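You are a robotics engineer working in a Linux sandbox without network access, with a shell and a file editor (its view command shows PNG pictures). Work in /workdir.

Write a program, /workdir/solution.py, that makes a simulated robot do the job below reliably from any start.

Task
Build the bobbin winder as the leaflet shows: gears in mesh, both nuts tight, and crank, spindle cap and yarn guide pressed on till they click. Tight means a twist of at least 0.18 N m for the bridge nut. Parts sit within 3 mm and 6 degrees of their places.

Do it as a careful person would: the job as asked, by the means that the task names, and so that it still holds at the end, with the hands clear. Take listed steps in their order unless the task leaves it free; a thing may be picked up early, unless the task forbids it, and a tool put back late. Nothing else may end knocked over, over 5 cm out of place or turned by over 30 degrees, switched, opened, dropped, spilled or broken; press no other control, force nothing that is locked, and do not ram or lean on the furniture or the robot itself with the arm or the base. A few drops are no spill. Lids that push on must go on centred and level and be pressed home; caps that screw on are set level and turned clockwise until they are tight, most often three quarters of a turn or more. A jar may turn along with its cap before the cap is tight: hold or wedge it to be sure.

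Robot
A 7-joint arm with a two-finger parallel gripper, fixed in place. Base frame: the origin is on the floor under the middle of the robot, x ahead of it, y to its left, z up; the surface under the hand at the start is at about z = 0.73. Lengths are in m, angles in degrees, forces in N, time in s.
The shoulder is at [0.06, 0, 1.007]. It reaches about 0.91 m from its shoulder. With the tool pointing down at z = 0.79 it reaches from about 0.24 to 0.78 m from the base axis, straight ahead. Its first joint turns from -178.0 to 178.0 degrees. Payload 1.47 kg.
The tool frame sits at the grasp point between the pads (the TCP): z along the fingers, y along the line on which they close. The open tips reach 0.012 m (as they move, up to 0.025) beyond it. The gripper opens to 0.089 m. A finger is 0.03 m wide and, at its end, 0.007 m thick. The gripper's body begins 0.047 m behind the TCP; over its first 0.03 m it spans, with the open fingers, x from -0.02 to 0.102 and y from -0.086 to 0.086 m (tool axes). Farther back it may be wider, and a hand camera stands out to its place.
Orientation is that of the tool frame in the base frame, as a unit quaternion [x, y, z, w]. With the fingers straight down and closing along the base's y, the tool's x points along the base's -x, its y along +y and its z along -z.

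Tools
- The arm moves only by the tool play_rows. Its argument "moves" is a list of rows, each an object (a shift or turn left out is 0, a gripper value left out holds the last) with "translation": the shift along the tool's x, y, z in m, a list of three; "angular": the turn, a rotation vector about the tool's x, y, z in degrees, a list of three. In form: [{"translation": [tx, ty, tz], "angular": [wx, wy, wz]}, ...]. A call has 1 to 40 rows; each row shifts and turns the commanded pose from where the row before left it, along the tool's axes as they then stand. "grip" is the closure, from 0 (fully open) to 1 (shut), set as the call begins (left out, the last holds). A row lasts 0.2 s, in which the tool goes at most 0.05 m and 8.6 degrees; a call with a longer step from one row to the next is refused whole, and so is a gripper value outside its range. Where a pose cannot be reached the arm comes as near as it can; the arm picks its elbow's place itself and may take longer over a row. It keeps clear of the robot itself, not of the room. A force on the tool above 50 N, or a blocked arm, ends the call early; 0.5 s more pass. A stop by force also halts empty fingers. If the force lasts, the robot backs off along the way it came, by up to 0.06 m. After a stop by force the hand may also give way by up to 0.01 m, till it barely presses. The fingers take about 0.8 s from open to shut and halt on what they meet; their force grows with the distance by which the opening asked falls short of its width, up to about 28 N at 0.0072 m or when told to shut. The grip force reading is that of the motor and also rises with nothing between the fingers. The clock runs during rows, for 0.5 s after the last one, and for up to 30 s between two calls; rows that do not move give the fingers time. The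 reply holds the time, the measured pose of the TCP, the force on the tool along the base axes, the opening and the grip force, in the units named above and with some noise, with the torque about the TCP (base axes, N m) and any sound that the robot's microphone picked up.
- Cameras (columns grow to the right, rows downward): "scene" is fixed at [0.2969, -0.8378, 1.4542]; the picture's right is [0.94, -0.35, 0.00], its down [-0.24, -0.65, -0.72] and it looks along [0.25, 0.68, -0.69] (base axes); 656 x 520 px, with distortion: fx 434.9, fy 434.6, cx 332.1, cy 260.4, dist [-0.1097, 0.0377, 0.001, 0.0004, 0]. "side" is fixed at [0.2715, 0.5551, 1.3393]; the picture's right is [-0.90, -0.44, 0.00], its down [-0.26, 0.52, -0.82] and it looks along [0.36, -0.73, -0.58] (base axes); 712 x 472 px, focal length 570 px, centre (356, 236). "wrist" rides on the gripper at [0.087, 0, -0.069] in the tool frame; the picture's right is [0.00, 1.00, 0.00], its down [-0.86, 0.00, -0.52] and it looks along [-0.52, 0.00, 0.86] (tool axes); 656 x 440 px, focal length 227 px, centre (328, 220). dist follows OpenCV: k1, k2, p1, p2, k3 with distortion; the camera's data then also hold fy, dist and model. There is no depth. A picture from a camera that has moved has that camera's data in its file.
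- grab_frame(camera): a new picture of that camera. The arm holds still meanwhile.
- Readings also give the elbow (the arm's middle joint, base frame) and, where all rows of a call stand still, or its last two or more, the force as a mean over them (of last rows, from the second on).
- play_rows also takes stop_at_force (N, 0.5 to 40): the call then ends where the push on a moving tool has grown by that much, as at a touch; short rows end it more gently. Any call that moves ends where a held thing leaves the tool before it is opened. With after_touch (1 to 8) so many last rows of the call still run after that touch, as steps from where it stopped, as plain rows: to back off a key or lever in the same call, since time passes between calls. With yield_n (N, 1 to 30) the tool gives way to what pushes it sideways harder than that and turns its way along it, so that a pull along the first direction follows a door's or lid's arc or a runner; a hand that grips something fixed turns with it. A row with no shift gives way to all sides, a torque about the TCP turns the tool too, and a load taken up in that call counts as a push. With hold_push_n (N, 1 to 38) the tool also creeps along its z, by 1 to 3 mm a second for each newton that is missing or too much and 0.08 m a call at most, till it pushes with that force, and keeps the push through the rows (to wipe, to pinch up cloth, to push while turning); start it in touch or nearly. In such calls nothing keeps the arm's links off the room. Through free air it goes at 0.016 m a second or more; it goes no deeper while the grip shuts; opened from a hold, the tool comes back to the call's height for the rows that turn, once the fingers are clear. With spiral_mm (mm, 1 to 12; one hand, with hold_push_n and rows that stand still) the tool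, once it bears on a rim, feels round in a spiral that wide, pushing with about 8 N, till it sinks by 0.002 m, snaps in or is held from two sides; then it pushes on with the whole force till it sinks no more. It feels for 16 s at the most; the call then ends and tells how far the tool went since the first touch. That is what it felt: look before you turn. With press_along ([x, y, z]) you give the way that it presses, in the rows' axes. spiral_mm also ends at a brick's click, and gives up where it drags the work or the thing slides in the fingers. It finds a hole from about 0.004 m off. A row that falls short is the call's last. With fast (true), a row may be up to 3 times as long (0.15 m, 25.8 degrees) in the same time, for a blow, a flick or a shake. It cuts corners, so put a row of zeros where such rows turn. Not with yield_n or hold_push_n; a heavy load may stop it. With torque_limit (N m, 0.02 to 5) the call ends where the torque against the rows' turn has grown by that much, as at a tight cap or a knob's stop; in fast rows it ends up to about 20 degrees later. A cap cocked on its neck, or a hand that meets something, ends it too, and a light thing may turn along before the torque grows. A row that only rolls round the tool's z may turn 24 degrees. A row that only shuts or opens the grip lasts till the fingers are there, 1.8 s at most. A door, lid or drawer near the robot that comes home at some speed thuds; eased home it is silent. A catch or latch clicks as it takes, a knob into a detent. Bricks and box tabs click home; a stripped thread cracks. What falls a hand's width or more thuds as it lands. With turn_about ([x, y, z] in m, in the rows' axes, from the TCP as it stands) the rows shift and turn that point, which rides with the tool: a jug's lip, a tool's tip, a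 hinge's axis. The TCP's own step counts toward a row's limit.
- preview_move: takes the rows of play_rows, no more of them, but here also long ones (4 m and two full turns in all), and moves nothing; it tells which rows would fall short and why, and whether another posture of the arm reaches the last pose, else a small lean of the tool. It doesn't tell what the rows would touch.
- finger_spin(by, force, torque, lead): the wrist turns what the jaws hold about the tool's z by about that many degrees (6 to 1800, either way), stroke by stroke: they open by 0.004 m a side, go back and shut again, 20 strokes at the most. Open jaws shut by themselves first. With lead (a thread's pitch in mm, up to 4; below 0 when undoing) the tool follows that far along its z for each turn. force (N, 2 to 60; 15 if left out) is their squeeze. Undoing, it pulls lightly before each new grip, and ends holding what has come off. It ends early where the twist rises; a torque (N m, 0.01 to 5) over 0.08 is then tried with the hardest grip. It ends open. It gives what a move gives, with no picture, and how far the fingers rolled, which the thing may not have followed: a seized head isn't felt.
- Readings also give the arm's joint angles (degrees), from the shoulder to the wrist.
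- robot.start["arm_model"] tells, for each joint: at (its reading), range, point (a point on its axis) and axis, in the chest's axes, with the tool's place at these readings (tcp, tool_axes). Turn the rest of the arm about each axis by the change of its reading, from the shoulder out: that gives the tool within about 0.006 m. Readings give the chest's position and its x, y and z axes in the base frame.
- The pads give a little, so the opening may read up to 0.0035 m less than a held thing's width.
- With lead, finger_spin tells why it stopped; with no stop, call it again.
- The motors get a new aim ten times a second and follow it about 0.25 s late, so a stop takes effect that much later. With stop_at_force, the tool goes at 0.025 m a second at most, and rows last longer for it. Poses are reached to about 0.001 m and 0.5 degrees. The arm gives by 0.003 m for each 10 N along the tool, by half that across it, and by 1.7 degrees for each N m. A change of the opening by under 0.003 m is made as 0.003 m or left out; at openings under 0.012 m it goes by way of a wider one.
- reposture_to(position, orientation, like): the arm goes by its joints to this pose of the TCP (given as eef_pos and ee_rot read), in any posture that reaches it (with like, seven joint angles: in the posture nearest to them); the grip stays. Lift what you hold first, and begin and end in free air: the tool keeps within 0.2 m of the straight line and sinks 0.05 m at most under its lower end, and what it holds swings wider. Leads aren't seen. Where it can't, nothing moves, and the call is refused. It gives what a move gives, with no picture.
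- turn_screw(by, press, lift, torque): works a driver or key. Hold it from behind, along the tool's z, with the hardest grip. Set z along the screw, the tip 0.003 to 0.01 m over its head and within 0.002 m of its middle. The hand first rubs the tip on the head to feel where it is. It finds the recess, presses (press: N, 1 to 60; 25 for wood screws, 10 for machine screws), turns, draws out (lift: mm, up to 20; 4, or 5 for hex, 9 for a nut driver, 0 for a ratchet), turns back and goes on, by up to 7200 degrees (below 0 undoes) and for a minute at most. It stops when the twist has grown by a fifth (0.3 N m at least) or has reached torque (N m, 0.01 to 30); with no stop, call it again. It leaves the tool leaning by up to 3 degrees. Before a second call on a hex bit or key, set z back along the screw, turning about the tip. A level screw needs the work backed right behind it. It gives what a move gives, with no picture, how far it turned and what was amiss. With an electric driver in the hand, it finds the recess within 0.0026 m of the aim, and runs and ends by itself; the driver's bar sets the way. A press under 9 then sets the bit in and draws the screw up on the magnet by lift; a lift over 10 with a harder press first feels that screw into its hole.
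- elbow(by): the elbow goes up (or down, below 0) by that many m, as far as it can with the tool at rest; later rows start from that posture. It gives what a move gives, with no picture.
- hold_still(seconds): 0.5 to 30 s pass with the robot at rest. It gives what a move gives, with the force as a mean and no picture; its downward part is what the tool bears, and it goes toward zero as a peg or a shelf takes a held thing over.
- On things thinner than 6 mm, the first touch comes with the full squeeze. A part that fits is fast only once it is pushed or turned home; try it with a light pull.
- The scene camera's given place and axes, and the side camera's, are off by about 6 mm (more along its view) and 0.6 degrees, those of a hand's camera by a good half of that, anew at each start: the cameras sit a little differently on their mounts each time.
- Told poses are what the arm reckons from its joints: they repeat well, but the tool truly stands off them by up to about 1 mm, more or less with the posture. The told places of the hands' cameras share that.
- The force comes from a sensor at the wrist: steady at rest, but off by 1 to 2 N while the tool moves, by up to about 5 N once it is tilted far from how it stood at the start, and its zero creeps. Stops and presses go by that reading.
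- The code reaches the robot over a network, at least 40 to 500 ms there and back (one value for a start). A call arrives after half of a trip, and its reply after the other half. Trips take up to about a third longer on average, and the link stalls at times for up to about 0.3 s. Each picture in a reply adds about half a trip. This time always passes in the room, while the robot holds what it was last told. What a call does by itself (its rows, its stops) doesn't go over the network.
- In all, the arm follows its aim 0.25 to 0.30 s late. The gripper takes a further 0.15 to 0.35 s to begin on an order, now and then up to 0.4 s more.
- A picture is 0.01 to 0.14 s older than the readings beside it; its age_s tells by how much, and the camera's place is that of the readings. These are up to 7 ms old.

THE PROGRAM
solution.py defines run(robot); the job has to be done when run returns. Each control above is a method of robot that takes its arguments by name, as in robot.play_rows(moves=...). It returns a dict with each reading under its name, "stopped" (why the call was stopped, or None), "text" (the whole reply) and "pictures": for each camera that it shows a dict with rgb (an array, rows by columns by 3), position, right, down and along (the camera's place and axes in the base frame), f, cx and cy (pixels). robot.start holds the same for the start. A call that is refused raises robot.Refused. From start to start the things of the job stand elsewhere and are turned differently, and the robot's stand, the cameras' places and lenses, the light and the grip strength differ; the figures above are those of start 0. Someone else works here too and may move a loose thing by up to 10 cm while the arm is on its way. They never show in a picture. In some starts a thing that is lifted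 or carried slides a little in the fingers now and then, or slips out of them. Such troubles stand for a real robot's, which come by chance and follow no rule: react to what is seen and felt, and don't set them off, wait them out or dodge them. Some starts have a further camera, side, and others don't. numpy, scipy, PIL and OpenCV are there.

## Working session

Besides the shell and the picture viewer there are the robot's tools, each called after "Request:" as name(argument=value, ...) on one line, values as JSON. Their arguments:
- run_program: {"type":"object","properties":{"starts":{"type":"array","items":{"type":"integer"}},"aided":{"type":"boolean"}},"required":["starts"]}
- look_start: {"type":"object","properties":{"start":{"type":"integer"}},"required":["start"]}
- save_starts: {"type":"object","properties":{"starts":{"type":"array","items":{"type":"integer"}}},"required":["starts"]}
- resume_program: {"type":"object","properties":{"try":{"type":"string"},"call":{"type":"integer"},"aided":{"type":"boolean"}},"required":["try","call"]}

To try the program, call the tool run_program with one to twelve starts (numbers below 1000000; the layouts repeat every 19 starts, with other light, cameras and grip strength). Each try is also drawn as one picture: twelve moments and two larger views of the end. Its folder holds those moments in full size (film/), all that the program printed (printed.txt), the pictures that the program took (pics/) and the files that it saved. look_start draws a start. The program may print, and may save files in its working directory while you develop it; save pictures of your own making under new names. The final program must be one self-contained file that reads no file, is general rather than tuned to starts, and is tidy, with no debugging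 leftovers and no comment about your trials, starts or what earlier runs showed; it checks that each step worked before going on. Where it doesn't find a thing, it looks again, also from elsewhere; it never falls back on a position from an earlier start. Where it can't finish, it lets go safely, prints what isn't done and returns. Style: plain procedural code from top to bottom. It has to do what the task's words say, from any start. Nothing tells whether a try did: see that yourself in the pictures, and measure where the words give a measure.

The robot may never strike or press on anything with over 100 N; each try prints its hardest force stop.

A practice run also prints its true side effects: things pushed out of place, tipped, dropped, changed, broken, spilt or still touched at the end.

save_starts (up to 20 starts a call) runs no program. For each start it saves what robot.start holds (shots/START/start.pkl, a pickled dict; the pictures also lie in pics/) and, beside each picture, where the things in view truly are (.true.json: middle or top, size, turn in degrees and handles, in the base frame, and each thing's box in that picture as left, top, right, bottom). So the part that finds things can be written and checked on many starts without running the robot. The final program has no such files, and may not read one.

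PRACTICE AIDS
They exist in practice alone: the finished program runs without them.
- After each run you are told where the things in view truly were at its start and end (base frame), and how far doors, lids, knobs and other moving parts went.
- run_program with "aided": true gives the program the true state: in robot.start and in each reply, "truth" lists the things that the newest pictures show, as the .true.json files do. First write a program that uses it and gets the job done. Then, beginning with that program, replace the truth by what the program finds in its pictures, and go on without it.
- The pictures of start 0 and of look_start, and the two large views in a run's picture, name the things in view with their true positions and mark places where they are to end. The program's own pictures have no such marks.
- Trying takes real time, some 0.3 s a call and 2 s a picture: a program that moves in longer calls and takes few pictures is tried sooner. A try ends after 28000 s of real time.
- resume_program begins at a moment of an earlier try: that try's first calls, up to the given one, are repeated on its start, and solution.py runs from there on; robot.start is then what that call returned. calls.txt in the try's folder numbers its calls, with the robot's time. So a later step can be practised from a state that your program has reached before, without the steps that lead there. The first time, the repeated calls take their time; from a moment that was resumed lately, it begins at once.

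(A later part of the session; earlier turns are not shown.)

```bash
cd /workdir && cat src/4_motion.py src/5_plan.py
```

```text
# ------------------------------------------------------------------ the arm

STILL = {"translation": [0, 0, 0], "angular": [0, 0, 0]}
POINTING_DOWN = turn("x", 180)


class Setback(Exception):
    """A step didn't work, and has to be begun afresh."""


def learn_arm(start):
    model = start["arm_model"]
    chest = shift(*start["chest position"])
    chest[:3, :3] = np.array(start["chest axes"]).T
    tool = shift(*model["tcp"])
    tool[:3, :3] = Rotation.from_matrix(np.array(model["tool_axes"]).T).as_matrix()
    NOW["arm"] = dict(at=np.array(model["at"]), range=np.array(model["range"]), tool=chest @ tool,
                      points=placed(chest, np.array(model["point"])),
                      axes=unit(np.array(model["axis"]) @ chest[:3, :3].T))
    NOW["shoulder"] = NOW["arm"]["points"][0]


def arm_at(joints):
    """The tool's pose at these joint angles, and a point and the direction of each joint's axis."""
    arm, pose, points, axes = NOW["arm"], np.eye(4), [], []
    for point, axis, angle in zip(arm["points"], arm["axes"], np.radians(joints - arm["at"])):
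        points.append(placed(pose, point))
        axes.append(pose[:3, :3] @ axis)
        swing = spin(axis * angle)
        swing[:3, 3] = point - swing[:3, :3] @ point
        pose = pose @ swing
    return pose @ arm["tool"], np.array(points), np.array(axes)


def bearing_of(point):
    return heading(point - NOW["shoulder"])


def posture_for(pose):
    """Joint angles with the elbow straight up that reach a pose, or None."""
    bearing = bearing_of(placed(pose, -0.2 * UP))
    roll = np.clip(wrapped(bearing - heading(pose[:, 0])), -165, 165)
    joints = np.array([bearing, 20, 0, 110, 0, 50, roll])
    low, high = NOW["arm"]["range"].T + [[5], [-5]]
    low[3] = 30
    for _ in range(25):
        reached, points, axes = arm_at(joints)
        miss = np.r_[pose[:3, 3] - reached[:3, 3], 0.3 * rotation_vector(pose @ inv(reached))]
        if norm(miss) < 0.3 * MM:
            return joints
        effect = np.vstack([np.cross(axes, reached[:3, 3] - points).T, 0.3 * axes.T])
        effect[:, 2] = 0
        step = effect.T @ np.linalg.solve(effect @ effect.T + 3e-5 * np.eye(6), miss)
        joints = np.clip(joints + np.degrees(step * min(1, 0.4 / np.abs(step).max())), low, high)
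    return None


def hand_pose(point, azimuth, tilt=0):
    """The fingers lean by tilt toward the azimuth, and the camera is on that side."""
    return shift(*point) @ turn("z", azimuth) @ turn("y", -tilt) @ POINTING_DOWN


def between(start, goal, share):
    step = spin(share * rotation_vector(inv(start) @ goal))
    return shift(*share * (goal[:3, 3] - start[:3, 3])) @ start @ step


# ---------------------------------------------------------- keeping clear

def gather_obstacles(without=None):
    """Collect the points to keep clear of, each with the slack that its doubt allows."""
    things = [thing for thing in NOW["things"] if thing is not without and thing is not NOW["held"]]
    sure = [placed(thing["pose"], thing["hull"]) for thing in things]
    for thing in [thing for thing in things if thing["name"] == "leaflet"]:
        rim = placed(thing["pose"], thing["rim"])
        sure += [rim - share * (rim[:, 2:] - TABLE) * UP for share in spaced(0, 1, 0.1)]
    sure = np.vstack(sure + [NOW["bumps"]])
    points = np.vstack([sure, NOW["clutter"]])
    slack = np.r_[np.zeros(len(sure)), np.where(NOW["clutter"][:, 2] < TABLE + 0.014, 8, 3) * MM]
    keep = np.unique(np.round(points / (3 * MM)).astype(int) @ [1, 1 << 12, 1 << 24], True)[1]
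    NOW["obstacles"], NOW["slack"] = points[keep], slack[keep]
    NOW["tree"] = cKDTree(NOW["obstacles"])


def gaps_to_hand(local, opening):
    """Distances of points in the tool frame from the hand; below 0 inside it."""
    boxes = hand_boxes(opening)
    out = np.maximum(boxes[:, 0::2] - local[:, None], local[:, None] - boxes[:, 1::2])
    return (norm(out.clip(0), axis=2) + out.max(2).clip(None, 0)).min(1)


def hand_clearance(pose, opening):
    local = placed(inv(pose), NOW["obstacles"])
    near = (np.abs(local - [0.027, 0, -0.13]) < [0.115, 0.12, 0.19]).all(1)
    return np.min(gaps_to_hand(local[near], opening) + NOW["slack"][near], initial=0.03)


def arm_clearance(joints):
    """How far the wrist and the forearm stay from the obstacles."""
    pose, points, axes = arm_at(joints)
    spine = np.vstack([line(points[5], points[5] - 0.3 * axes[4], 0.03)[0],
                       line(points[5], placed(pose, -0.24 * UP), 0.03)[0], points[5]])
    return NOW["tree"].query(spine, distance_upper_bound=0.1)[0].min() - 0.062


def lowest_point(pose, opening):
    return placed(pose, corners_of(hand_boxes(opening)))[..., 2].min() - TABLE


def load_clearance(pose, opening):
    """How far the hand and what it holds stay from the obstacles and the table."""
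    gap = min(hand_clearance(pose, opening), lowest_point(pose, opening))
    if NOW["held"]:
        load = placed(pose @ NOW["held"]["in hand"], NOW["held"]["hull"][::5])
        gap = min(gap, load[:, 2].min() - TABLE,
                  NOW["tree"].query(load, distance_upper_bound=0.03)[0].min())
    return gap


# ------------------------------------------------------------------ moving

def note(reply):
    """Keep the readings of a reply; a part that has left the fingers is a setback."""
    hand = shift(*reply["eef_pos"])
    hand[:3, :3] = Rotation.from_quat(reply["ee_rot"]).as_matrix()
    NOW.update(hand=hand, joints=np.array(reply["joint angles"]), opening=reply["opening"],
               twist=np.array(reply["wrist_torque"]) @ hand[:3, 2], stopped=reply.get("stopped"))
    sounds = [row for row in reply.get("text", "").splitlines() if row.startswith("heard")]
    NOW["clicked"] |= any("snap" in sound or "click" in sound for sound in sounds)
    thing = NOW["held"]
    if thing:
        thing["pose"] = hand @ thing["in hand"]
        if NOW["opening"] < 0.4 * thing["width"]:
            NOW["held"] = None
            lose(thing)
            raise Setback(f"the {thing['name']} slipped out of the fingers")


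def lose(thing):
    """Forget where a thing is, but for where to begin looking for it."""
    NOW["things"] = [other for other in NOW["things"] if other is not thing]
    NOW["lost"][thing["name"]] = middle_of(thing)


def play(rows, **options):
    for first in range(0, len(rows), 40):
        note(NOW["robot"].play_rows(moves=rows[first:first + 40], **options))
        if NOW["stopped"]:
            break


def move(goal, step=0.04, pause=1, **options):
    """Take the tool straight from where it is measured to be to the goal."""
    way = inv(NOW["hand"]) @ goal
    count = int(max(norm(way[:3, 3]) / step, np.degrees(norm(rotation_vector(way))) / 7)) + 1
    poses = [between(np.eye(4), way, share) for share in np.linspace(0, 1, count + 1)]
    steps = [inv(a) @ b for a, b in zip(poses, poses[1:])]
    play([{"translation": row[:3, 3].tolist(), "angular": np.degrees(rotation_vector(row)).tolist()}
          for row in steps] + [STILL] * pause, **options)


def reach(goal, tries=2):
    """Move to the goal, and make up for what the arm falls short by."""
    for _ in range(tries):
        miss = inv(NOW["hand"]) @ goal
        if norm(miss[:3, 3]) < 0.7 * MM and norm(rotation_vector(miss)) < np.radians(0.3):
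            return
        move(goal, 0.015, 2)


def feel_way(goal, force=4, step=2.5 * MM):
    """Move slowly till the goal or a touch, and tell how far short of the goal that is."""
    way = unit(goal[:3, 3] - NOW["hand"][:3, 3])
    move(goal, step, 2, stop_at_force=force)
    return (goal[:3, 3] - NOW["hand"][:3, 3]) @ way


def set_opening(opening):
    grip = float(np.clip(1 - opening / WIDEST, 0, 1))
    if grip != NOW["grip"]:
        NOW["grip"] = grip
        play([STILL], grip=grip)
    if opening > 0 and abs(NOW["opening"] - opening) > 4 * MM:
        play([STILL] * 4, grip=grip)


def swing_to(pose, joints):
    try:
        note(NOW["robot"].reposture_to(
            position=pose[:3, 3].tolist(), like=joints.tolist(),
            orientation=Rotation.from_matrix(pose[:3, :3]).as_quat().tolist()))
    except NOW["robot"].Refused as refusal:
        raise Setback(f"the arm refused a move ({refusal})")
    if norm(NOW["hand"][:3, 3] - pose[:3, 3]) > 0.012:
        raise Setback(f"the arm stopped on its way ({NOW['stopped']})")


def raised(pose, height):
    """A pose taken up to this height, and in toward the shoulder as far as it has to be."""
    inward = unit((NOW["shoulder"] - pose[:3, 3]) * [1, 1, 0])
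    for distance in (0, 0.015, 0.03, 0.06, -0.03, 0.1, -0.07):
        higher = shift(*inward * distance + UP * max(0, height - pose[2, 3])) @ pose
        joints = posture_for(higher)
        if joints is not None:
            return higher, joints
    return None, None


def travel(goal, opening=None):
    """Go up, over and down to the goal, as low as leaves room all the way."""
    gather_obstacles()
    start, width = NOW["hand"], max(NOW["opening"], opening or 0)
    at_ends = load_clearance(start, NOW["opening"]), load_clearance(goal, opening or width)
    for rise in (0, 0.02, 0.045, 0.075, 0.11, 0.15, 0.2, 0.26):
        height = max(start[2, 3], goal[2, 3]) + rise
        (first, joints_up), (last, joints_over) = raised(start, height), raised(goal, height)
        if height < start[2, 3] + 2 * MM:
            first, joints_up = start, NOW["joints"]
        if first is None or last is None:
            continue
        shares = np.linspace(0, 1, 3 + int(np.abs(joints_over - joints_up).max() / 2.5))
        postures = [joints_up + share * (joints_over - joints_up) for share in shares]
        upright = [(start, first, NOW["opening"], at_ends[0]),
                   (goal, last, opening or width, at_ends[1])]
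        if (all(arm_clearance(joints) > 0.005 and load_clearance(arm_at(joints)[0], width) > 0.02
                for joints in postures)
                and all(load_clearance(between(low, high, share), wide) > min(gap - MM, 3 * MM)
                        for low, high, wide, gap in upright for share in spaced(0, 1, 0.12))):
            break
    else:
        raise Setback("there is no free way for the arm")
    if first is not start:
        move(first, pause=0)
    if opening is not None:
        set_opening(opening)
    swing_to(last, joints_over)
    move(goal, pause=2)


def look():
    picture = NOW["robot"].grab_frame(camera="wrist")["pictures"]["wrist"]
    return prepared(picture, NOW["hand"], NOW["opening"])


# ------------------------------------------------------- choosing a grasp

def grip_across(width, z0, z1, closing=(0, 1, 0)):
    touch = np.linspace([0, 0, z0], [0, 0, z1], 9) * MM
    return dict(width=width * MM, closing=np.array(closing, float), touches=[touch])


def grip_between(width, closing, *lines):
    touches = [np.linspace(a, b, 9) * MM for a, b in lines]
    return dict(width=width * MM, closing=np.array(closing, float), touches=touches)


# Where the pads may hold each part. The first grip is the one that it is fitted with.
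GRIPS = {
    "double gear": [grip_across(18, 28, 37)],
    "spindle gear": [grip_across(7.8, 98, 128), grip_across(17.2, 20, 50)],
    "large gear": [grip_across(17.5, 42, 66)],
    "spacer": [grip_across(18, 25, 38)],
    "bridge": [grip_across(36, 3.5, 10, (1, 0, 0))],
    "nut": [grip_across(26, 4.5, 12)],
    "crank": [grip_across(24, 5, 16),
              grip_between(65, (1, 0, 0), [(-12, 0, 12), (-12, 0, 16)],
                           [(53.6, 0, 18), (53.6, 0, 24)]),
              grip_between(16, (0, 0, 1), [(0, -8, 8), (0, 8, 8)])],
    "drive collar": [grip_across(30, 4, 12)],
    "bobbin": [grip_across(40, 54, 66)],
    "spindle cap": [grip_across(22, 5, 14)],
    "tension disc": [grip_across(32, 3.5, 9)],
    "yarn guide": [grip_across(16, 28, 42), grip_between(66, (0, 0, 1), [(-2, 0, 33), (2, 0, 33)])],
    "tension weight": [grip_across(24, 5, 16)],
}
EITHER_WAY_UP = ("spacer", "bobbin")
TILTS = (0, 15, -15, 25, -25, 35, -35, 45, -45, 55, -55)
PICK_ROOM, RELEASE_ROOM, HOVER = 14 * MM, 8 * MM, 0.09


def stands(pose):
    return abs(pose[2, 2]) > 0.985


def twins_of(thing):
    """The poses in which a thing would look as it does, in groups that differ by a turn about
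    the vertical alone. A round thing's y is level in all of them."""
    pose = thing["pose"]
    if thing["period"] == 360:
        return [[pose]]
    if stands(pose):
        return [[pose @ turn("z", angle) for angle in range(0, 360, 15)]]
    ends = [pose]
    if thing["name"] in EITHER_WAY_UP:
        ends.append(pose @ turned_about(thing["middle"], UPSIDE_DOWN))
    return [[end @ turn("z", heading(-end[2, :3]))] for end in ends]


def turned_like(thing, earlier):
    """A thing's pose, and for a round thing the one of its twins nearest to an earlier pose."""
    if thing["period"] == 360:
        return thing["pose"]
    change = inv(thing["pose"]) @ earlier
    return thing["pose"] @ turn("z", heading([change[0, 0] + change[1, 1],
                                              change[1, 0] - change[0, 1]]))


def pad_place(thing, grip, axes, stances):
    """The tool's pose in a part's frame with these axes that gives the pads the best hold,
    with the hand off the part's other places and off the table in all the stances."""
    tip, touches = fingertip(grip["width"]), [touch @ axes[:3, :3] for touch in grip["touches"]]
    centre = np.vstack(touches).mean(0)
    places = centre + lattice(np.arange(-20, 20.1, 1), [0], np.arange(-36, 25, 0.5)) * MM
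    holds = []
    for touch in touches:
        x, _, z = np.moveaxis(touch - places[:, None], 2, 0)
        side = 0.015 - np.abs(x)
        margin = np.minimum(side, np.minimum(tip - z, z - tip + 0.038))
        holds.append(((margin / (2 * MM)).clip(0, 1) * (1 + 10 * side - (tip - z))).mean(1))
    hold = np.min(holds, 0)
    corners = np.vstack([corners_of(hand_boxes(grip["width"] + room)).reshape(-1, 3)
                         for room in (0, PICK_ROOM)])
    for stance in stances:
        rise = (stance @ axes)[2]
        hold *= places @ rise[:3] + rise[3] + (corners @ rise[:3]).min() > 1.4 * MM
    hull = thing["hull"][::3] @ axes[:3, :3]
    for k in np.argsort(-hold)[:400:20]:
        if hold[k] > 0.4 and all(gaps_to_hand(hull - places[k], grip["width"] + room).min() > MM
                                 for room in (4 * MM, PICK_ROOM)):
            return axes @ shift(*places[k]), hold[k]
    return None, 0


def grasps_of(thing, grips, goal, steepest):
    """Ways to take a thing such that the hand leans by no more than steepest once it is in the
    goal stance (None: as it is), the handiest first."""
    grasps = []
    for twins in twins_of(thing):
        stance = shift(z=-TABLE) @ twins[0]
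        down = -np.sign(stance[2, 2]) * UP if stands(stance) else -stance[2, :3]
        for grip, side, tilt in [(g, s, t) for g in grips for s in (1, -1) for t in TILTS]:
            y, axes = side * grip["closing"], np.eye(4)
            if abs(y @ down) > 0.2 or goal is not None and abs(y @ goal[2, :3]) > 0.2:
                continue
            y = unit(y - down * (y @ down))
            axes[:3, :3] = np.array([np.cross(y, down), y, down]).T
            axes = axes @ turn("y", tilt)
            lean = abs(tilt) if goal is None else angle_between((goal @ axes)[:3, 2], -UP)
            if lean > steepest:
                continue
            tool, hold = pad_place(thing, grip, axes, [stance] + [goal] * (goal is not None))
            for twin in twins if hold else ():
                hand = twin @ tool
                roll = abs(wrapped(heading(hand[:, 0]) - bearing_of(hand[:3, 3])))
                cost = (max(abs(tilt), lean) / 15 + (roll / 90) ** 2 + 6 * (1 - min(hold, 1))) * MM
                grasps.append(dict(twin=twin, tool=tool, width=grip["width"], cost=cost))
    return sorted(grasps, key=lambda grasp: grasp["cost"])


def merit_of(poses, opening):
    """The room that the hand has at these poses, less something for a strained arm."""
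    merit = 0.012
    for pose in poses:
        merit = min(merit, hand_clearance(pose, opening))
        if merit < 2.5 * MM:
            return None
    postures = [posture_for(pose) for pose in (poses[0], poses[-1])]
    if any(joints is None or arm_clearance(joints) < 0 for joints in postures):
        return None
    strain = max(max(0, 65 - joints[3]) / 5 + max(0, 15 - abs(joints[5])) / 3
                 + max(0, abs(joints[6]) - 140) / 8 + abs(joints[4]) / 45 for joints in postures)
    return merit - strain * MM


def best_of(options, judge):
    """The option with the most merit for its cost; options come cheapest first."""
    best, best_worth = None, -np.inf
    for option in options:
        if 0.012 - option["cost"] < best_worth + 0.5 * MM:
            break
        merit = judge(option)
        if merit is not None and merit - option["cost"] > best_worth:
            best, best_worth = option, merit - option["cost"]
    return best


def approach_of(hand):
    return [hand @ shift(z=-back) for back in (0, 0.015, 0.035, 0.06, HOVER)]


def pick_merit(grasp):
    """The merit of a grasp; where room is short, the fingers open less for it."""
    hand = grasp["twin"] @ grasp["tool"]
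    poses = approach_of(hand)
    for room, doubt in ((PICK_ROOM, 0), (PICK_ROOM / 2, 5 * MM)):
        grasp["opening"] = grasp["width"] + room
        merit = merit_of(poses[:-1] + [shift(z=0.03) @ hand] + poses[-1:], grasp["opening"])
        if merit is not None:
            return merit - doubt
    return None


def way_down(target, tool, width, height, yaws):
    """The best yaw about the target's z at which to lower a held part to it from a height."""
    options = []
    for yaw in yaws:
        pose = turned_about(target[:3, 3], turn("z", yaw)) @ target
        hand = pose @ tool
        roll = abs(wrapped(heading(hand[:, 0]) - bearing_of(hand[:3, 3])))
        options.append(dict(yaw=yaw, pose=pose, hand=hand, cost=(roll / 90) ** 2 * MM))

    def judge(option):
        above = [shift(z=rise) @ option["hand"] for rise in spaced(0, height, 0.015)]
        option["merit"] = merit_of(approach_of(option["hand"])[:4] + above, width + RELEASE_ROOM)
        return option["merit"]

    return best_of(sorted(options, key=lambda option: option["cost"]), judge)


def free_spots(thing):
    """Roomy places on the table within easy reach, the handiest first."""
    spots = lattice(*[spaced(*span, 0.02) for span in WORK_AREA.T], [TABLE])
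    tall = NOW["obstacles"][NOW["slack"] < 5 * MM]
    room = np.minimum(cKDTree(tall[:, :2]).query(spots[:, :2])[0], NOW["table"][cells_of(spots)])
    radius = norm((spots - NOW["shoulder"])[:, :2], axis=1)
    worth = (room.clip(0, 0.11) - (np.abs(radius - 0.51) - 0.07).clip(0)
             - 0.1 * norm(spots - middle_of(thing), axis=1))
    worth[room < norm(thing["hull"][:, :2] - thing["middle"][:2], axis=1).max() + 0.025] = -9
    chosen = []
    while len(chosen) < 3 and worth.max() > -1:
        chosen.append(spots[np.argmax(worth)])
        worth[norm(spots - chosen[-1], axis=1) < 0.09] = -9
    return chosen


def grasp_to_fit(thing, step):
    """A grasp with which a thing can go straight to its place in the winder, or None."""
    if not stands(thing["pose"]) and thing["name"] != "yarn guide":
        return None
    guide = thing["name"] == "yarn guide"
    known = {}

    def judge(grasp):
        merit = pick_merit(grasp)
        key = grasp["tool"].tobytes()
        if merit is not None and key not in known:
            known[key] = way_in(step, grasp["tool"], grasp["width"])
        return None if merit is None or known[key] is None else min(merit, known[key]["merit"])

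    stance = shift(z=-12.5 * MM) if guide else UPRIGHT
    return best_of(grasps_of(thing, GRIPS[thing["name"]][:1], stance, 56 if guide else 1), judge)


def ways_to_move(thing, stance):
    """Grasps of a thing, each with a pose in this stance to set it down in."""
    grasps, spots = grasps_of(thing, GRIPS[thing["name"]], stance, 56), free_spots(thing)
    for _ in range(3):
        grasp = best_of(grasps, pick_merit)
        for spot in spots if grasp else ():
            yaws = range(0, 360, 15)
            while down := way_down(shift(*spot) @ stance, grasp["tool"], grasp["width"] + 6 * MM,
                                   0.03, yaws):
                yield dict(grasp, down=down["pose"])
                yaws = [yaw for yaw in yaws if abs(wrapped(yaw - down["yaw"])) > 70]
        grasps = [other for other in grasps if grasp and other["tool"] is not grasp["tool"]]


def grasp_to_move(thing, step, hops=2):
    """A grasp, with a pose to set the thing down in, that brings it nearer to being fitted."""
    ready = max(thing["rests"], key=lambda rest: rest[2, 2])
    for grasp in ways_to_move(thing, ready):
        if grasp_to_fit(dict(thing, pose=grasp["down"]), step):
            return grasp
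    for stance in thing["rests"] * (hops > 1):
        for grasp in islice(ways_to_move(thing, stance), 4):
            if grasp_to_move(dict(thing, pose=grasp["down"]), step, hops - 1):
                return grasp
    return None


# ------------------------------------------------------------- the leaflet

def step_of(name, at, seat, entry, yaw=0, loose=0.0, let_go=None):
    """Heights over the table, in mm: seat, of the part's foot at the end; entry, of what it is
    threaded on; let_go, where the hand has to stop. It stays loose mm higher till made fast."""
    return dict(name=name, place=shift(*np.r_[at, seat] * MM) @ turn("z", yaw),
                entry=(entry - seat) * MM, loose=loose * MM, falls=let_go is not None,
                rest=((let_go or seat) - seat + loose) * MM)


STEPS = [
    step_of("double gear", DOUBLE_PIN, 10, 40),
    step_of("spindle gear", SPINDLE_PIN, 10, 40),
    step_of("large gear", LARGE_PIN, 10, 40),
    step_of("spacer", FAR_STUD, 10, 72),
    step_of("spacer", NEAR_STUD, 10, 72),
    step_of("bridge", (0, 26.5), 48, 151),
    step_of("nut", FAR_STUD, 58, 72, loose=5.8),
    step_of("nut", NEAR_STUD, 58, 72, loose=5.8),
    step_of("crank", LARGE_PIN, 76, 87, yaw=-90, loose=1.5),
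    step_of("drive collar", SPINDLE_PIN, 62, 151, let_go=88),
    step_of("bobbin", SPINDLE_PIN, 74, 151),
    step_of("spindle cap", SPINDLE_PIN, 141, 151, loose=1.3),
    step_of("tension disc", POST, 40, 62),
    step_of("yarn guide", SOCKET, 12, 25.5, loose=1),
    step_of("tension weight", POST, 49, 62),
]


def place_of(step):
    return NOW["base"]["pose"] @ step["place"]


def way_in(step, tool, width):
    """How the hand best stands when it brings a part to its place, or None."""
    keyed = KIT[step["name"]]["period"] == 360
    yaws = [0] if keyed else np.arange(0, 360, 15) - heading(tool[:, 1])
    return way_down(shift(z=step["rest"]) @ place_of(step), tool, width,
                    step["entry"] - step["rest"] + 0.03, yaws)
```

```bash
cd /workdir && cat src/2_vision.py src/3_search.py
```

```text
# ---------------------------------------------------------------- pictures

def prepared(picture, hand, opening):
    """A wrist picture with the hand's pose, its gradients and its log colours."""
    smooth = cv2.GaussianBlur(picture["rgb"].astype(np.float32), (0, 0), 0.6)
    red, green, blue = np.log(smooth + 8).transpose(2, 0, 1)
    return dict(hand=hand, opening=opening, f=picture["f"],
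                centre=np.array([picture["cx"], picture["cy"]]) - 0.5,
                across=cv2.Scharr(smooth, -1, 1, 0) / 32, down=cv2.Scharr(smooth, -1, 0, 1) / 32,
                tones=np.dstack([(red + green + blue) / 3, red - green + 0.42 * (blue - green),
                                 blue - green]))


def learn_mount(picture):
    """Where the camera is said to sit on the hand."""
    camera = np.eye(4)
    camera[:3] = np.array([picture[key] for key in ("right", "down", "along", "position")]).T
    NOW["mount"] = inv(NOW["hand"]) @ camera


def camera_of(view):
    return view["hand"] @ NOW["mount"]


def pixels_of(view, points):
    local = placed(inv(camera_of(view)), points)
    return local[..., :2] / np.maximum(local[..., 2:], 1e-3) * view["f"] + view["centre"]


def sampled(image, pixels):
    """The image read at these pixels; 0 outside it."""
    flat = pixels.reshape(-1, 2).clip(-9, 9999).astype(np.float32)
    grid = np.vstack([flat, np.zeros((512 - len(flat) % 512, 2), np.float32)])
    values = cv2.remap(image, grid.reshape(-1, 512, 2), None, cv2.INTER_LINEAR)
    return values.reshape(len(grid), -1)[:len(flat)].reshape(pixels.shape[:-1] + image.shape[2:])


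def blot_out(image, view, points):
    outline = pixels_of(view, points).clip(-9999, 9999).round().astype(np.int32)
    cv2.fillConvexPoly(image, cv2.convexHull(outline), 0)


def free_of_hand(view):
    """1 where the picture shows something else than the hand."""
    if view.get("masked with") is not NOW["mount"]:
        free = np.zeros(view["tones"].shape[:2], np.float32)
        free[3:-3, 3:-3] = 1
        boxes = hand_boxes(view["opening"])[:9] + MM * np.array([-1, 1] * 3)
        for corners in corners_of(boxes):
            blot_out(free, view, placed(view["hand"], corners))
        view["free"], view["masked with"] = free, NOW["mount"]
    return view["free"]


def unexplained(view, margin):
    """1 where the picture shows neither the hand nor a known thing."""
    free = np.ones(view["tones"].shape[:2], np.float32)
    for thing in NOW["things"]:
        for solid in thing["solids"]:
            blot_out(free, view, placed(thing["pose"], solid["outline"]))
    return cv2.erode(free, np.ones((2 * margin + 1,) * 2)) * free_of_hand(view)


def in_sight(thing, view, points):
    """Which points of a thing the camera sees, past the hand and all known things."""
    eye = camera_of(view)[:3, 3]
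    world = placed(thing["pose"], points)
    seen = sampled(free_of_hand(view), pixels_of(view, world)) > 0.9
    way = middle_of(thing) - eye
    for other in [thing] + [other for other in NOW["things"] if other is not thing]:
        off = middle_of(other) - eye
        near = norm(off - way * np.clip(off @ way / (way @ way), 0, 1))
        if near < other["size"] + thing["size"] and seen.any():
            back = inv(other["pose"])
            seen[seen] = ~blocked(other["solids"], placed(back, world[seen]), placed(back, eye))
    return seen


def edges_in(thing, view):
    """The visible edge points of a thing, their pixels and their normals in the picture."""
    eye = placed(inv(thing["pose"]), camera_of(view)[:3, 3])
    edges = [(thing["rim"], thing["tangents"])]
    for cone in [solid for solid in thing["solids"] if solid["form"] == "cone"]:
        off, z, r = eye[:2] - cone["at"], cone["z"], cone["r"]
        cosine = (r[0] + (r[1] - r[0]) * (eye[2] - z[0]) / (z[1] - z[0])) / max(norm(off), MM)
        for side in (-1, 1) if abs(cosine) < 0.95 else ():
            angle = np.arctan2(off[1], off[0]) + side * np.arccos(cosine)
            ends = np.c_[cone["at"] + r[:, None] * [np.cos(angle), np.sin(angle)], z]
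            edges.append(line(*ends, min(thing["step"] * 0.6, 2 * MM)))
    points, tangents = [np.concatenate(column) for column in zip(*edges)]
    seen = in_sight(thing, view, points)
    points, ahead = [placed(thing["pose"], p[seen]) for p in (points, points + 1e-4 * tangents)]
    pixels = pixels_of(view, points)
    along = unit(pixels_of(view, ahead) - pixels)
    return points, pixels, np.c_[-along[:, 1], along[:, 0]]


def nearest_edges(view, pixels, normals, reach):
    """How far along each normal the picture has an edge, and how clear it is (0 to 1)."""
    offsets = np.arange(-reach - 1, reach + 1.01, 0.5)
    spots = pixels[:, None] + offsets[:, None] * normals[:, None]
    across, down = sampled(view["across"], spots), sampled(view["down"], spots)
    nx, ny = normals.T[:, :, None, None]
    slope = norm(across * nx + down * ny, axis=2)
    askew = norm(across * ny - down * nx, axis=2)
    inner = slope[:, 2:-2]
    peak = (inner >= slope[:, 1:-3]) & (inner >= slope[:, 3:-1])
    best = np.argmax(inner * peak * np.exp(-0.5 * (offsets[2:-2] / reach) ** 2), 1)
    rows = np.arange(len(pixels))
    before, top, after = [slope[rows, best + k] for k in (0, 2, 4)]
    fine = np.clip(0.5 * (before - after) / np.minimum(before - 2 * top + after, -1e-3), -0.5, 0.5)
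    clear = peak[rows, best] * top ** 2 / (top ** 2 + 64 + 2 * askew[rows, best + 2] ** 2)
    return offsets[best + 2] + fine, clear


def edge_strength(view, pixels, normals):
    """How plain an edge the picture has at these pixels, across these normals (0 to 1)."""
    slope = norm(sampled(view["across"], pixels) * normals[:, :1]
                 + sampled(view["down"], pixels) * normals[:, 1:], axis=-1)
    return slope / (slope + 15)


def fit(thing, views, play, reaches=(4, 3, 2, 1.5), axes=np.eye(3), mount_play=np.zeros(6)):
    """Move a thing till its edges lie on those in the pictures. play tells how far it may
    be off along the axes (mm) and about them (degrees); mount_play, the same for the camera."""
    spread = np.r_[play, mount_play] * np.tile(np.repeat([MM, np.radians(1)], 3), 2)
    moved = np.zeros(12)
    for reach in reaches:
        pivot, rows, misses, weights = middle_of(thing), [], [], []
        for view in views:
            points, pixels, normals = edges_in(thing, view)
            if len(points) < 12:
                continue
            miss, clear = nearest_edges(view, pixels, normals, reach)
            camera = camera_of(view)
            local = placed(inv(camera), points)
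            inward = -(normals * local[:, :2]).sum(1) / local[:, 2]
            pull = np.c_[normals, inward] * view["f"] / local[:, 2:]
            push = pull @ camera[:3, :3].T
            rows.append(np.c_[push @ axes, np.cross(points - pivot, push) @ axes,
                              -pull, -np.cross(local, pull)] * spread)
            misses.append(miss)
            weights.append(clear * min(1, 80 / len(points)) / 0.5 ** 2)
        if not rows:
            return
        rows, misses, weights = [np.concatenate(column) for column in (rows, misses, weights)]
        step = np.zeros(12)
        for scale in (1, 0.5, 0.33, 0.33):
            trust = weights / (1 + ((misses - rows @ step) / (scale * reach)) ** 2)
            step = np.linalg.solve((rows.T * trust) @ rows + np.eye(12),
                                   (rows.T * trust) @ misses - moved)
        moved += step
        step = step * spread
        thing["pose"] = (shift(*axes @ step[:3]) @ turned_about(pivot, spin(axes @ step[3:6]))
                         @ thing["pose"])
        if np.any(mount_play):
            NOW["mount"] = NOW["mount"] @ shift(*step[6:9]) @ spin(step[9:])


# ---------------------------------------------------------- finding things

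# Ranges of lightness, redness and blueness, as logarithms against the table's wood.
COLOURS = {
    "wood": ((-0.55, 0.45), (-0.04, 0.05), (-0.14, 0.22)),
    "beech": ((0.05, 0.9), (-0.04, 0.06), (-0.2, 0.14)),
    "birch": ((-0.4, 0.7), (-0.12, -0.025), (-0.05, 0.23)),
    "black": ((-3, -0.22), (-0.1, 0.08), (0.08, 0.55)),
    "blue": ((-1.6, 0.4), (-0.4, 0.1), (0.52, 1.4)),
    "brass": ((-2, 0.45), (-0.6, -0.02), (-2.5, -0.22)),
    "brown": ((-2, -0.28), (0.07, 0.28), (-0.35, 0.3)),
    "green": ((-1.6, 0.3), (-0.7, -0.16), (0.08, 0.45)),
    "orange": ((-1.1, 0.2), (0.11, 0.33), (-0.55, -0.04)),
    "red": ((-1.8, 0.35), (0.33, 1.3), (-0.05, 0.5)),
    "steel": ((-0.45, 1), (-0.11, 0.06), (0.2, 0.55)),
    "white": ((-0.15, 1), (-0.14, 0.02), (0.22, 0.5)),
    "paper": ((-0.15, 1), (-0.14, 0.04), (0.2, 0.55)),
}
SOFTNESS = np.array([0.08, 0.012, 0.025], np.float32)
CELL = 3 * MM
WORK_AREA = np.array([[0.2, -0.84], [1.05, 0.84]])
ON_TABLE = (3, 3, 0, 0, 0, 4)
MOUNT_PLAY = (4, 4, 4, 0.5, 0.5, 0.5)


def likeness(tones, colour):
    """How well tones suit a colour, from 0 to 1."""
    low, high = (np.array(COLOURS[colour]).T + NOW["wood"]).astype(np.float32)
    inside = np.minimum(tones - low, high - tones) / SOFTNESS
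    return (0.5 + 0.5 * np.tanh(inside / 2)).prod(-1)


def busyness(view):
    """Over 1 where the picture has an edge, under 1 where it is as calm as the wood's grain."""
    slope = np.sqrt((view["across"] ** 2 + view["down"] ** 2).sum(2))
    return cv2.dilate(slope, np.ones((3, 3))) / float(0.07 * np.exp(NOW["wood"][0]))


def from_above(view, image, area, height):
    """An image of the view, cast on a level plane and laid out in cells (x by y)."""
    lens = np.array([[view["f"], 0, view["centre"][0]], [0, view["f"], view["centre"][1]],
                     [0, 0, 1]])
    cells = np.array([[0, CELL, area[0, 0]], [CELL, 0, area[0, 1]], [0, 0, TABLE + height],
                      [0, 0, 1]])
    mapping = lens @ inv(camera_of(view))[:3] @ cells
    rows, columns = np.round((area[1] - area[0]) / CELL).astype(int)
    cast = cv2.warpPerspective(image, mapping, (columns, rows),
                               flags=cv2.INTER_LINEAR | cv2.WARP_INVERSE_MAP)
    depth = mapping[2, 0] * np.arange(columns) + mapping[2, 1] * np.arange(rows)[:, None]
    cast[depth + mapping[2, 2] < 0.05] = 0
    return cast


def cells_of(points):
    """Index of these points in maps of the work area."""
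    cells = np.round((points[..., :2] - WORK_AREA[0]) / CELL).astype(int)
    return tuple(cells.clip(0, np.array(NOW["table"].shape) - 1).T)


def map_table(views):
    """Learn the colour of the table, which fills the room ahead, and how far it goes."""
    points = lattice(spaced(0.35, 0.75, 0.01), spaced(-0.4, 0.4, 0.01), [TABLE])
    tones = [sampled(view["tones"], pixels)[sampled(free_of_hand(view), pixels) > 0.9]
             for view in views for pixels in [pixels_of(view, points)]]
    NOW["wood"] = np.median(np.vstack(tones), 0)
    votes = sum(from_above(view, (likeness(view["tones"], "wood") - 0.55) * free_of_hand(view),
                           WORK_AREA, 0) for view in views)
    patches = ndimage.label(ndimage.binary_opening(votes > 0.05, iterations=7))[0]
    wooden = patches == 1 + np.argmax(np.bincount(patches.ravel())[1:])
    table = np.zeros(wooden.shape, np.uint8)
    cv2.fillConvexPoly(table, cv2.convexHull(cv2.findNonZero(wooden.astype(np.uint8))), 1)
    NOW["table"] = ndimage.distance_transform_edt(np.pad(table, 1))[1:-1, 1:-1] * CELL


def close_off(leaflet):
    """No part lies under the leaflet: its stand is there."""
    under = np.zeros(NOW["table"].shape, bool)
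    under[cells_of(placed(leaflet["pose"], leaflet["hull"]))] = True
    NOW["table"] = np.minimum(NOW["table"], ndimage.distance_transform_edt(~under) * CELL)


def map_clutter(views):
    """Points of whatever else stands on the table: the columns that hide it in every view."""
    images = []
    for view in views:
        free = unexplained(view, 5)
        bare = (likeness(view["tones"], "wood") > 0.25) & (busyness(view) < 1)
        images.append(np.dstack([free * bare, free * ~bare]))
    standing, points = NOW["table"] > 0.02, [np.zeros((0, 3))]
    for height in np.arange(0.004, 0.13, 0.006):
        bare, hidden = sum(from_above(view, image, WORK_AREA, height)
                           for view, image in zip(views, images)).transpose(2, 0, 1)
        standing &= (bare < 0.5) & (hidden > 1.5)
        cells = np.argwhere(standing)
        points.append(np.c_[WORK_AREA[0] + cells * CELL, np.full(len(cells), TABLE + height)])
    NOW["clutter"] = np.vstack(points)


def probes_of(kind, rest):
    """Points on a resting part with their colours, points on its edges, and points round it."""
    shuffle = np.random.default_rng(0).permutation
    above = placed(inv(rest), UP)
    facing = kind["normals"] @ rest[2, :3]
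    covered = blocked(kind["solids"], kind["skin"] + 0.3 * MM * kind["normals"], above)
    inner = np.r_[shuffle(np.flatnonzero(~covered & (facing > 0.3)))[:40],
                  shuffle(np.flatnonzero(np.abs(facing) < 0.3))[:20]]
    skin = placed(rest, (kind["skin"] - 1.5 * MM * kind["normals"])[inner])
    rim = placed(rest, shuffle(kind["rim"][~blocked(kind["solids"], kind["rim"], above)])[:40])
    hull = placed(rest, kind["hull"])
    foot = hull[hull[:, 2] < 25 * MM]
    ring = lattice(*[spaced(foot[:, k].min() - 0.01, foot[:, k].max() + 0.01, 2 * MM)
                     for k in (0, 1)], [0.0])
    distance = cKDTree(foot[:, :2]).query(ring[:, :2])[0]
    ring = ring[(distance > 4.5 * MM) & (distance < 7 * MM)]
    ring = ring[~blocked(kind["solids"], placed(inv(rest), ring), above)]
    return skin, kind["colours"][inner], rim, shuffle(ring)[:40]


def likely_poses(name, views, area, rests, count):
    """The poses on the table at which the views' colours and edges suit a part best."""
    kind, layers, found = KIT[name], {}, []
    border = int(kind["size"] / CELL) + 6
    wider = area + np.array([[-1], [1]]) * border * CELL
    masks = [unexplained(view, 2) for view in views]
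    looks = {colour: [likeness(view["tones"], colour) for view in views]
             for colour in {"wood", *kind["colours"]}}
    looks["edge"] = [np.tanh(0.5 * busyness(view) ** 2) for view in views]
    images = {look: [cv2.merge([(image - 0.5) * mask, mask]) for image, mask in zip(shown, masks)]
              for look, shown in looks.items()}

    def layer(look, height):
        key = look, round(height / (2 * CELL))
        if key not in layers:
            total = sum(from_above(view, image, wider, key[1] * 2 * CELL)
                        for view, image in zip(views, images[look]))
            layers[key] = total[..., 0] / (total[..., 1] + 0.3)
        return layers[key]

    def gathered(maps, points, yaws):
        rows, columns = np.array(maps[0].shape) - 2 * border
        totals = np.zeros((len(yaws), rows, columns), np.float32)
        for total, yaw in zip(totals, yaws):
            offsets = (placed(turn("z", yaw), points)[:, :2] / CELL).round().astype(int) + border
            for image, (i, j) in zip(maps, offsets):
                total += image[i:i + rows, j:j + columns]
        return totals / len(maps)

    step = np.clip(np.degrees(2 * CELL / kind["size"]), 3, 15)
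    sectors = [spaced(start, start + 90, step) for start in range(0, 360, 90)]
    for rest in rests:
        skin, colours, rim, ring = probes_of(kind, rest)
        around = 0.4 * layer("wood", 0) - 0.6 * np.max([layer(c, 0) for c in set(colours)], 0)
        for yaws in [[0]] if kind["period"] < 360 and abs(rest[2, 2]) > 0.99 else sectors:
            inside = gathered([layer(c, z) for c, z in zip(colours, skin[:, 2])], skin, yaws)
            outline = (gathered([layer("edge", z) for z in rim[:, 2]], rim, yaws) / 2
                       + gathered([around] * len(ring), ring, yaws))
            scores = inside + np.minimum(outline, 2 * inside + 0.3)
            best = scores.max(0)
            for i, j in np.argwhere((best == ndimage.maximum_filter(best, 9)) & (best > 0.1)):
                place = np.r_[area[0] + CELL * np.array([i, j]), TABLE]
                if NOW["table"][cells_of(place)] > 0.015:
                    yaw = yaws[np.argmax(scores[:, i, j])]
                    found.append((best[i, j], shift(*place) @ turn("z", yaw) @ rest))
    return [pose for _, pose in sorted(found, key=lambda entry: -entry[0])[:count]]


def edge_support(thing, view):
    """The share of a thing's edges that a picture bears out, and how many it could show."""
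    _, pixels, normals = edges_in(thing, view)
    if len(pixels) < 12:
        return 0.0, 0
    miss, clear = nearest_edges(view, pixels, normals, 2)
    return np.mean(clear * np.exp(-0.5 * miss ** 2)), len(pixels)


def rating(thing, views):
    """How well the pictures bear a thing out by its edges and colours, from 0 to 1."""
    marks, weights = [0.0], [1e-9]
    for view in views:
        support, count = edge_support(thing, view)
        eye = placed(inv(thing["pose"]), camera_of(view)[:3, 3])
        facing = (unit(eye - thing["skin"]) * thing["normals"]).sum(1)
        front = np.flatnonzero(facing > 0.3)
        front = front[::1 + len(front) // 150]
        front = front[in_sight(thing, view, (thing["skin"] + 0.3 * MM * thing["normals"])[front])]
        if count and len(front):
            tones = sampled(view["tones"], pixels_of(view, placed(thing["pose"],
                                                                  thing["skin"][front])))
            suits = np.zeros(len(front))
            for colour in set(thing["colours"][front]):
                suits += likeness(tones, colour) * (thing["colours"][front] == colour)
            marks.append(np.sqrt(support * np.average(suits, weights=facing[front])))
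            weights.append(count)
    shown = sum(share_shown(thing, view) for view in views)
    return np.average(marks, weights=weights) * min(1, shown / 0.8)


def share_shown(thing, view):
    return sampled(free_of_hand(view), pixels_of(view, placed(thing["pose"], thing["hull"]))).mean()


def best_views(thing, views, count=3):
    """The views that show most of a thing, and from nearest by."""
    def worth(view):
        return share_shown(thing, view) ** 2 / norm(camera_of(view)[:3, 3] - middle_of(thing))
    return [view for view in sorted(views, key=worth)[::-1][:count] if worth(view) > 0.2]


def snap_to_edges(thing, views, poses, offsets):
    """Give a thing that one of the poses, moved by one of the offsets, with most edges under it."""
    marks = np.zeros((len(poses), len(offsets)))
    for mark, pose in zip(marks, poses):
        thing["pose"] = pose
        for view in views:
            points, _, normals = edges_in(thing, view)
            every = slice(None, None, 1 + len(points) // 250)
            pixels = pixels_of(view, points[every] + offsets[:, None])
            mark += edge_strength(view, pixels, normals[every]).sum(1) / (pixels.shape[1] + 10)
    pose, offset = np.unravel_index(np.argmax(marks), marks.shape)
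    thing["pose"] = shift(*offsets[offset]) @ poses[pose]


def settle(thing, views, play=ON_TABLE, within=6 * MM):
    """Fit a thing whose place is roughly known; a gear's teeth may stand anyhow."""
    spins = np.arange(0, thing["period"], 2.5) if 0 < thing["period"] < 360 else [0]
    span = np.linspace(-within, within, 11)
    snap_to_edges(thing, views[:2], [thing["pose"] @ turn("z", angle) for angle in spins],
                  lattice(span, span, [0]))
    fit(thing, views, play, (3, 2, 1.5, 1.5))


def overlap(a, b):
    """Whether two things would stand in each other's place."""
    if norm(middle_of(a) - middle_of(b)) > a["size"] + b["size"]:
        return False
    small, big = [placed(thing["pose"], thing["skin"])
                  for thing in sorted((a, b), key=lambda thing: thing["size"])]
    return np.mean(cKDTree(big).query(small)[0] < 3 * MM) > 0.4


def search(name, views, area=WORK_AREA, rests=None, count=10):
    """The likeliest place of a part that isn't among the known things yet, or None."""
    found = []
    for pose in likely_poses(name, views, area, rests or KIT[name]["rests"], count):
        thing = thing_at(name, pose)
        shown = best_views(thing, views)
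        fit(thing, shown, ON_TABLE, (4, 3))
        if rating(thing, shown) > 0.2 and not any(overlap(thing, known) for known in NOW["things"]):
            settle(thing, shown)
            found.append(dict(thing, rating=rating(thing, shown)))
    best = max(found, key=lambda thing: thing["rating"], default=None)
    return best if best and best["rating"] > 0.38 else None
```

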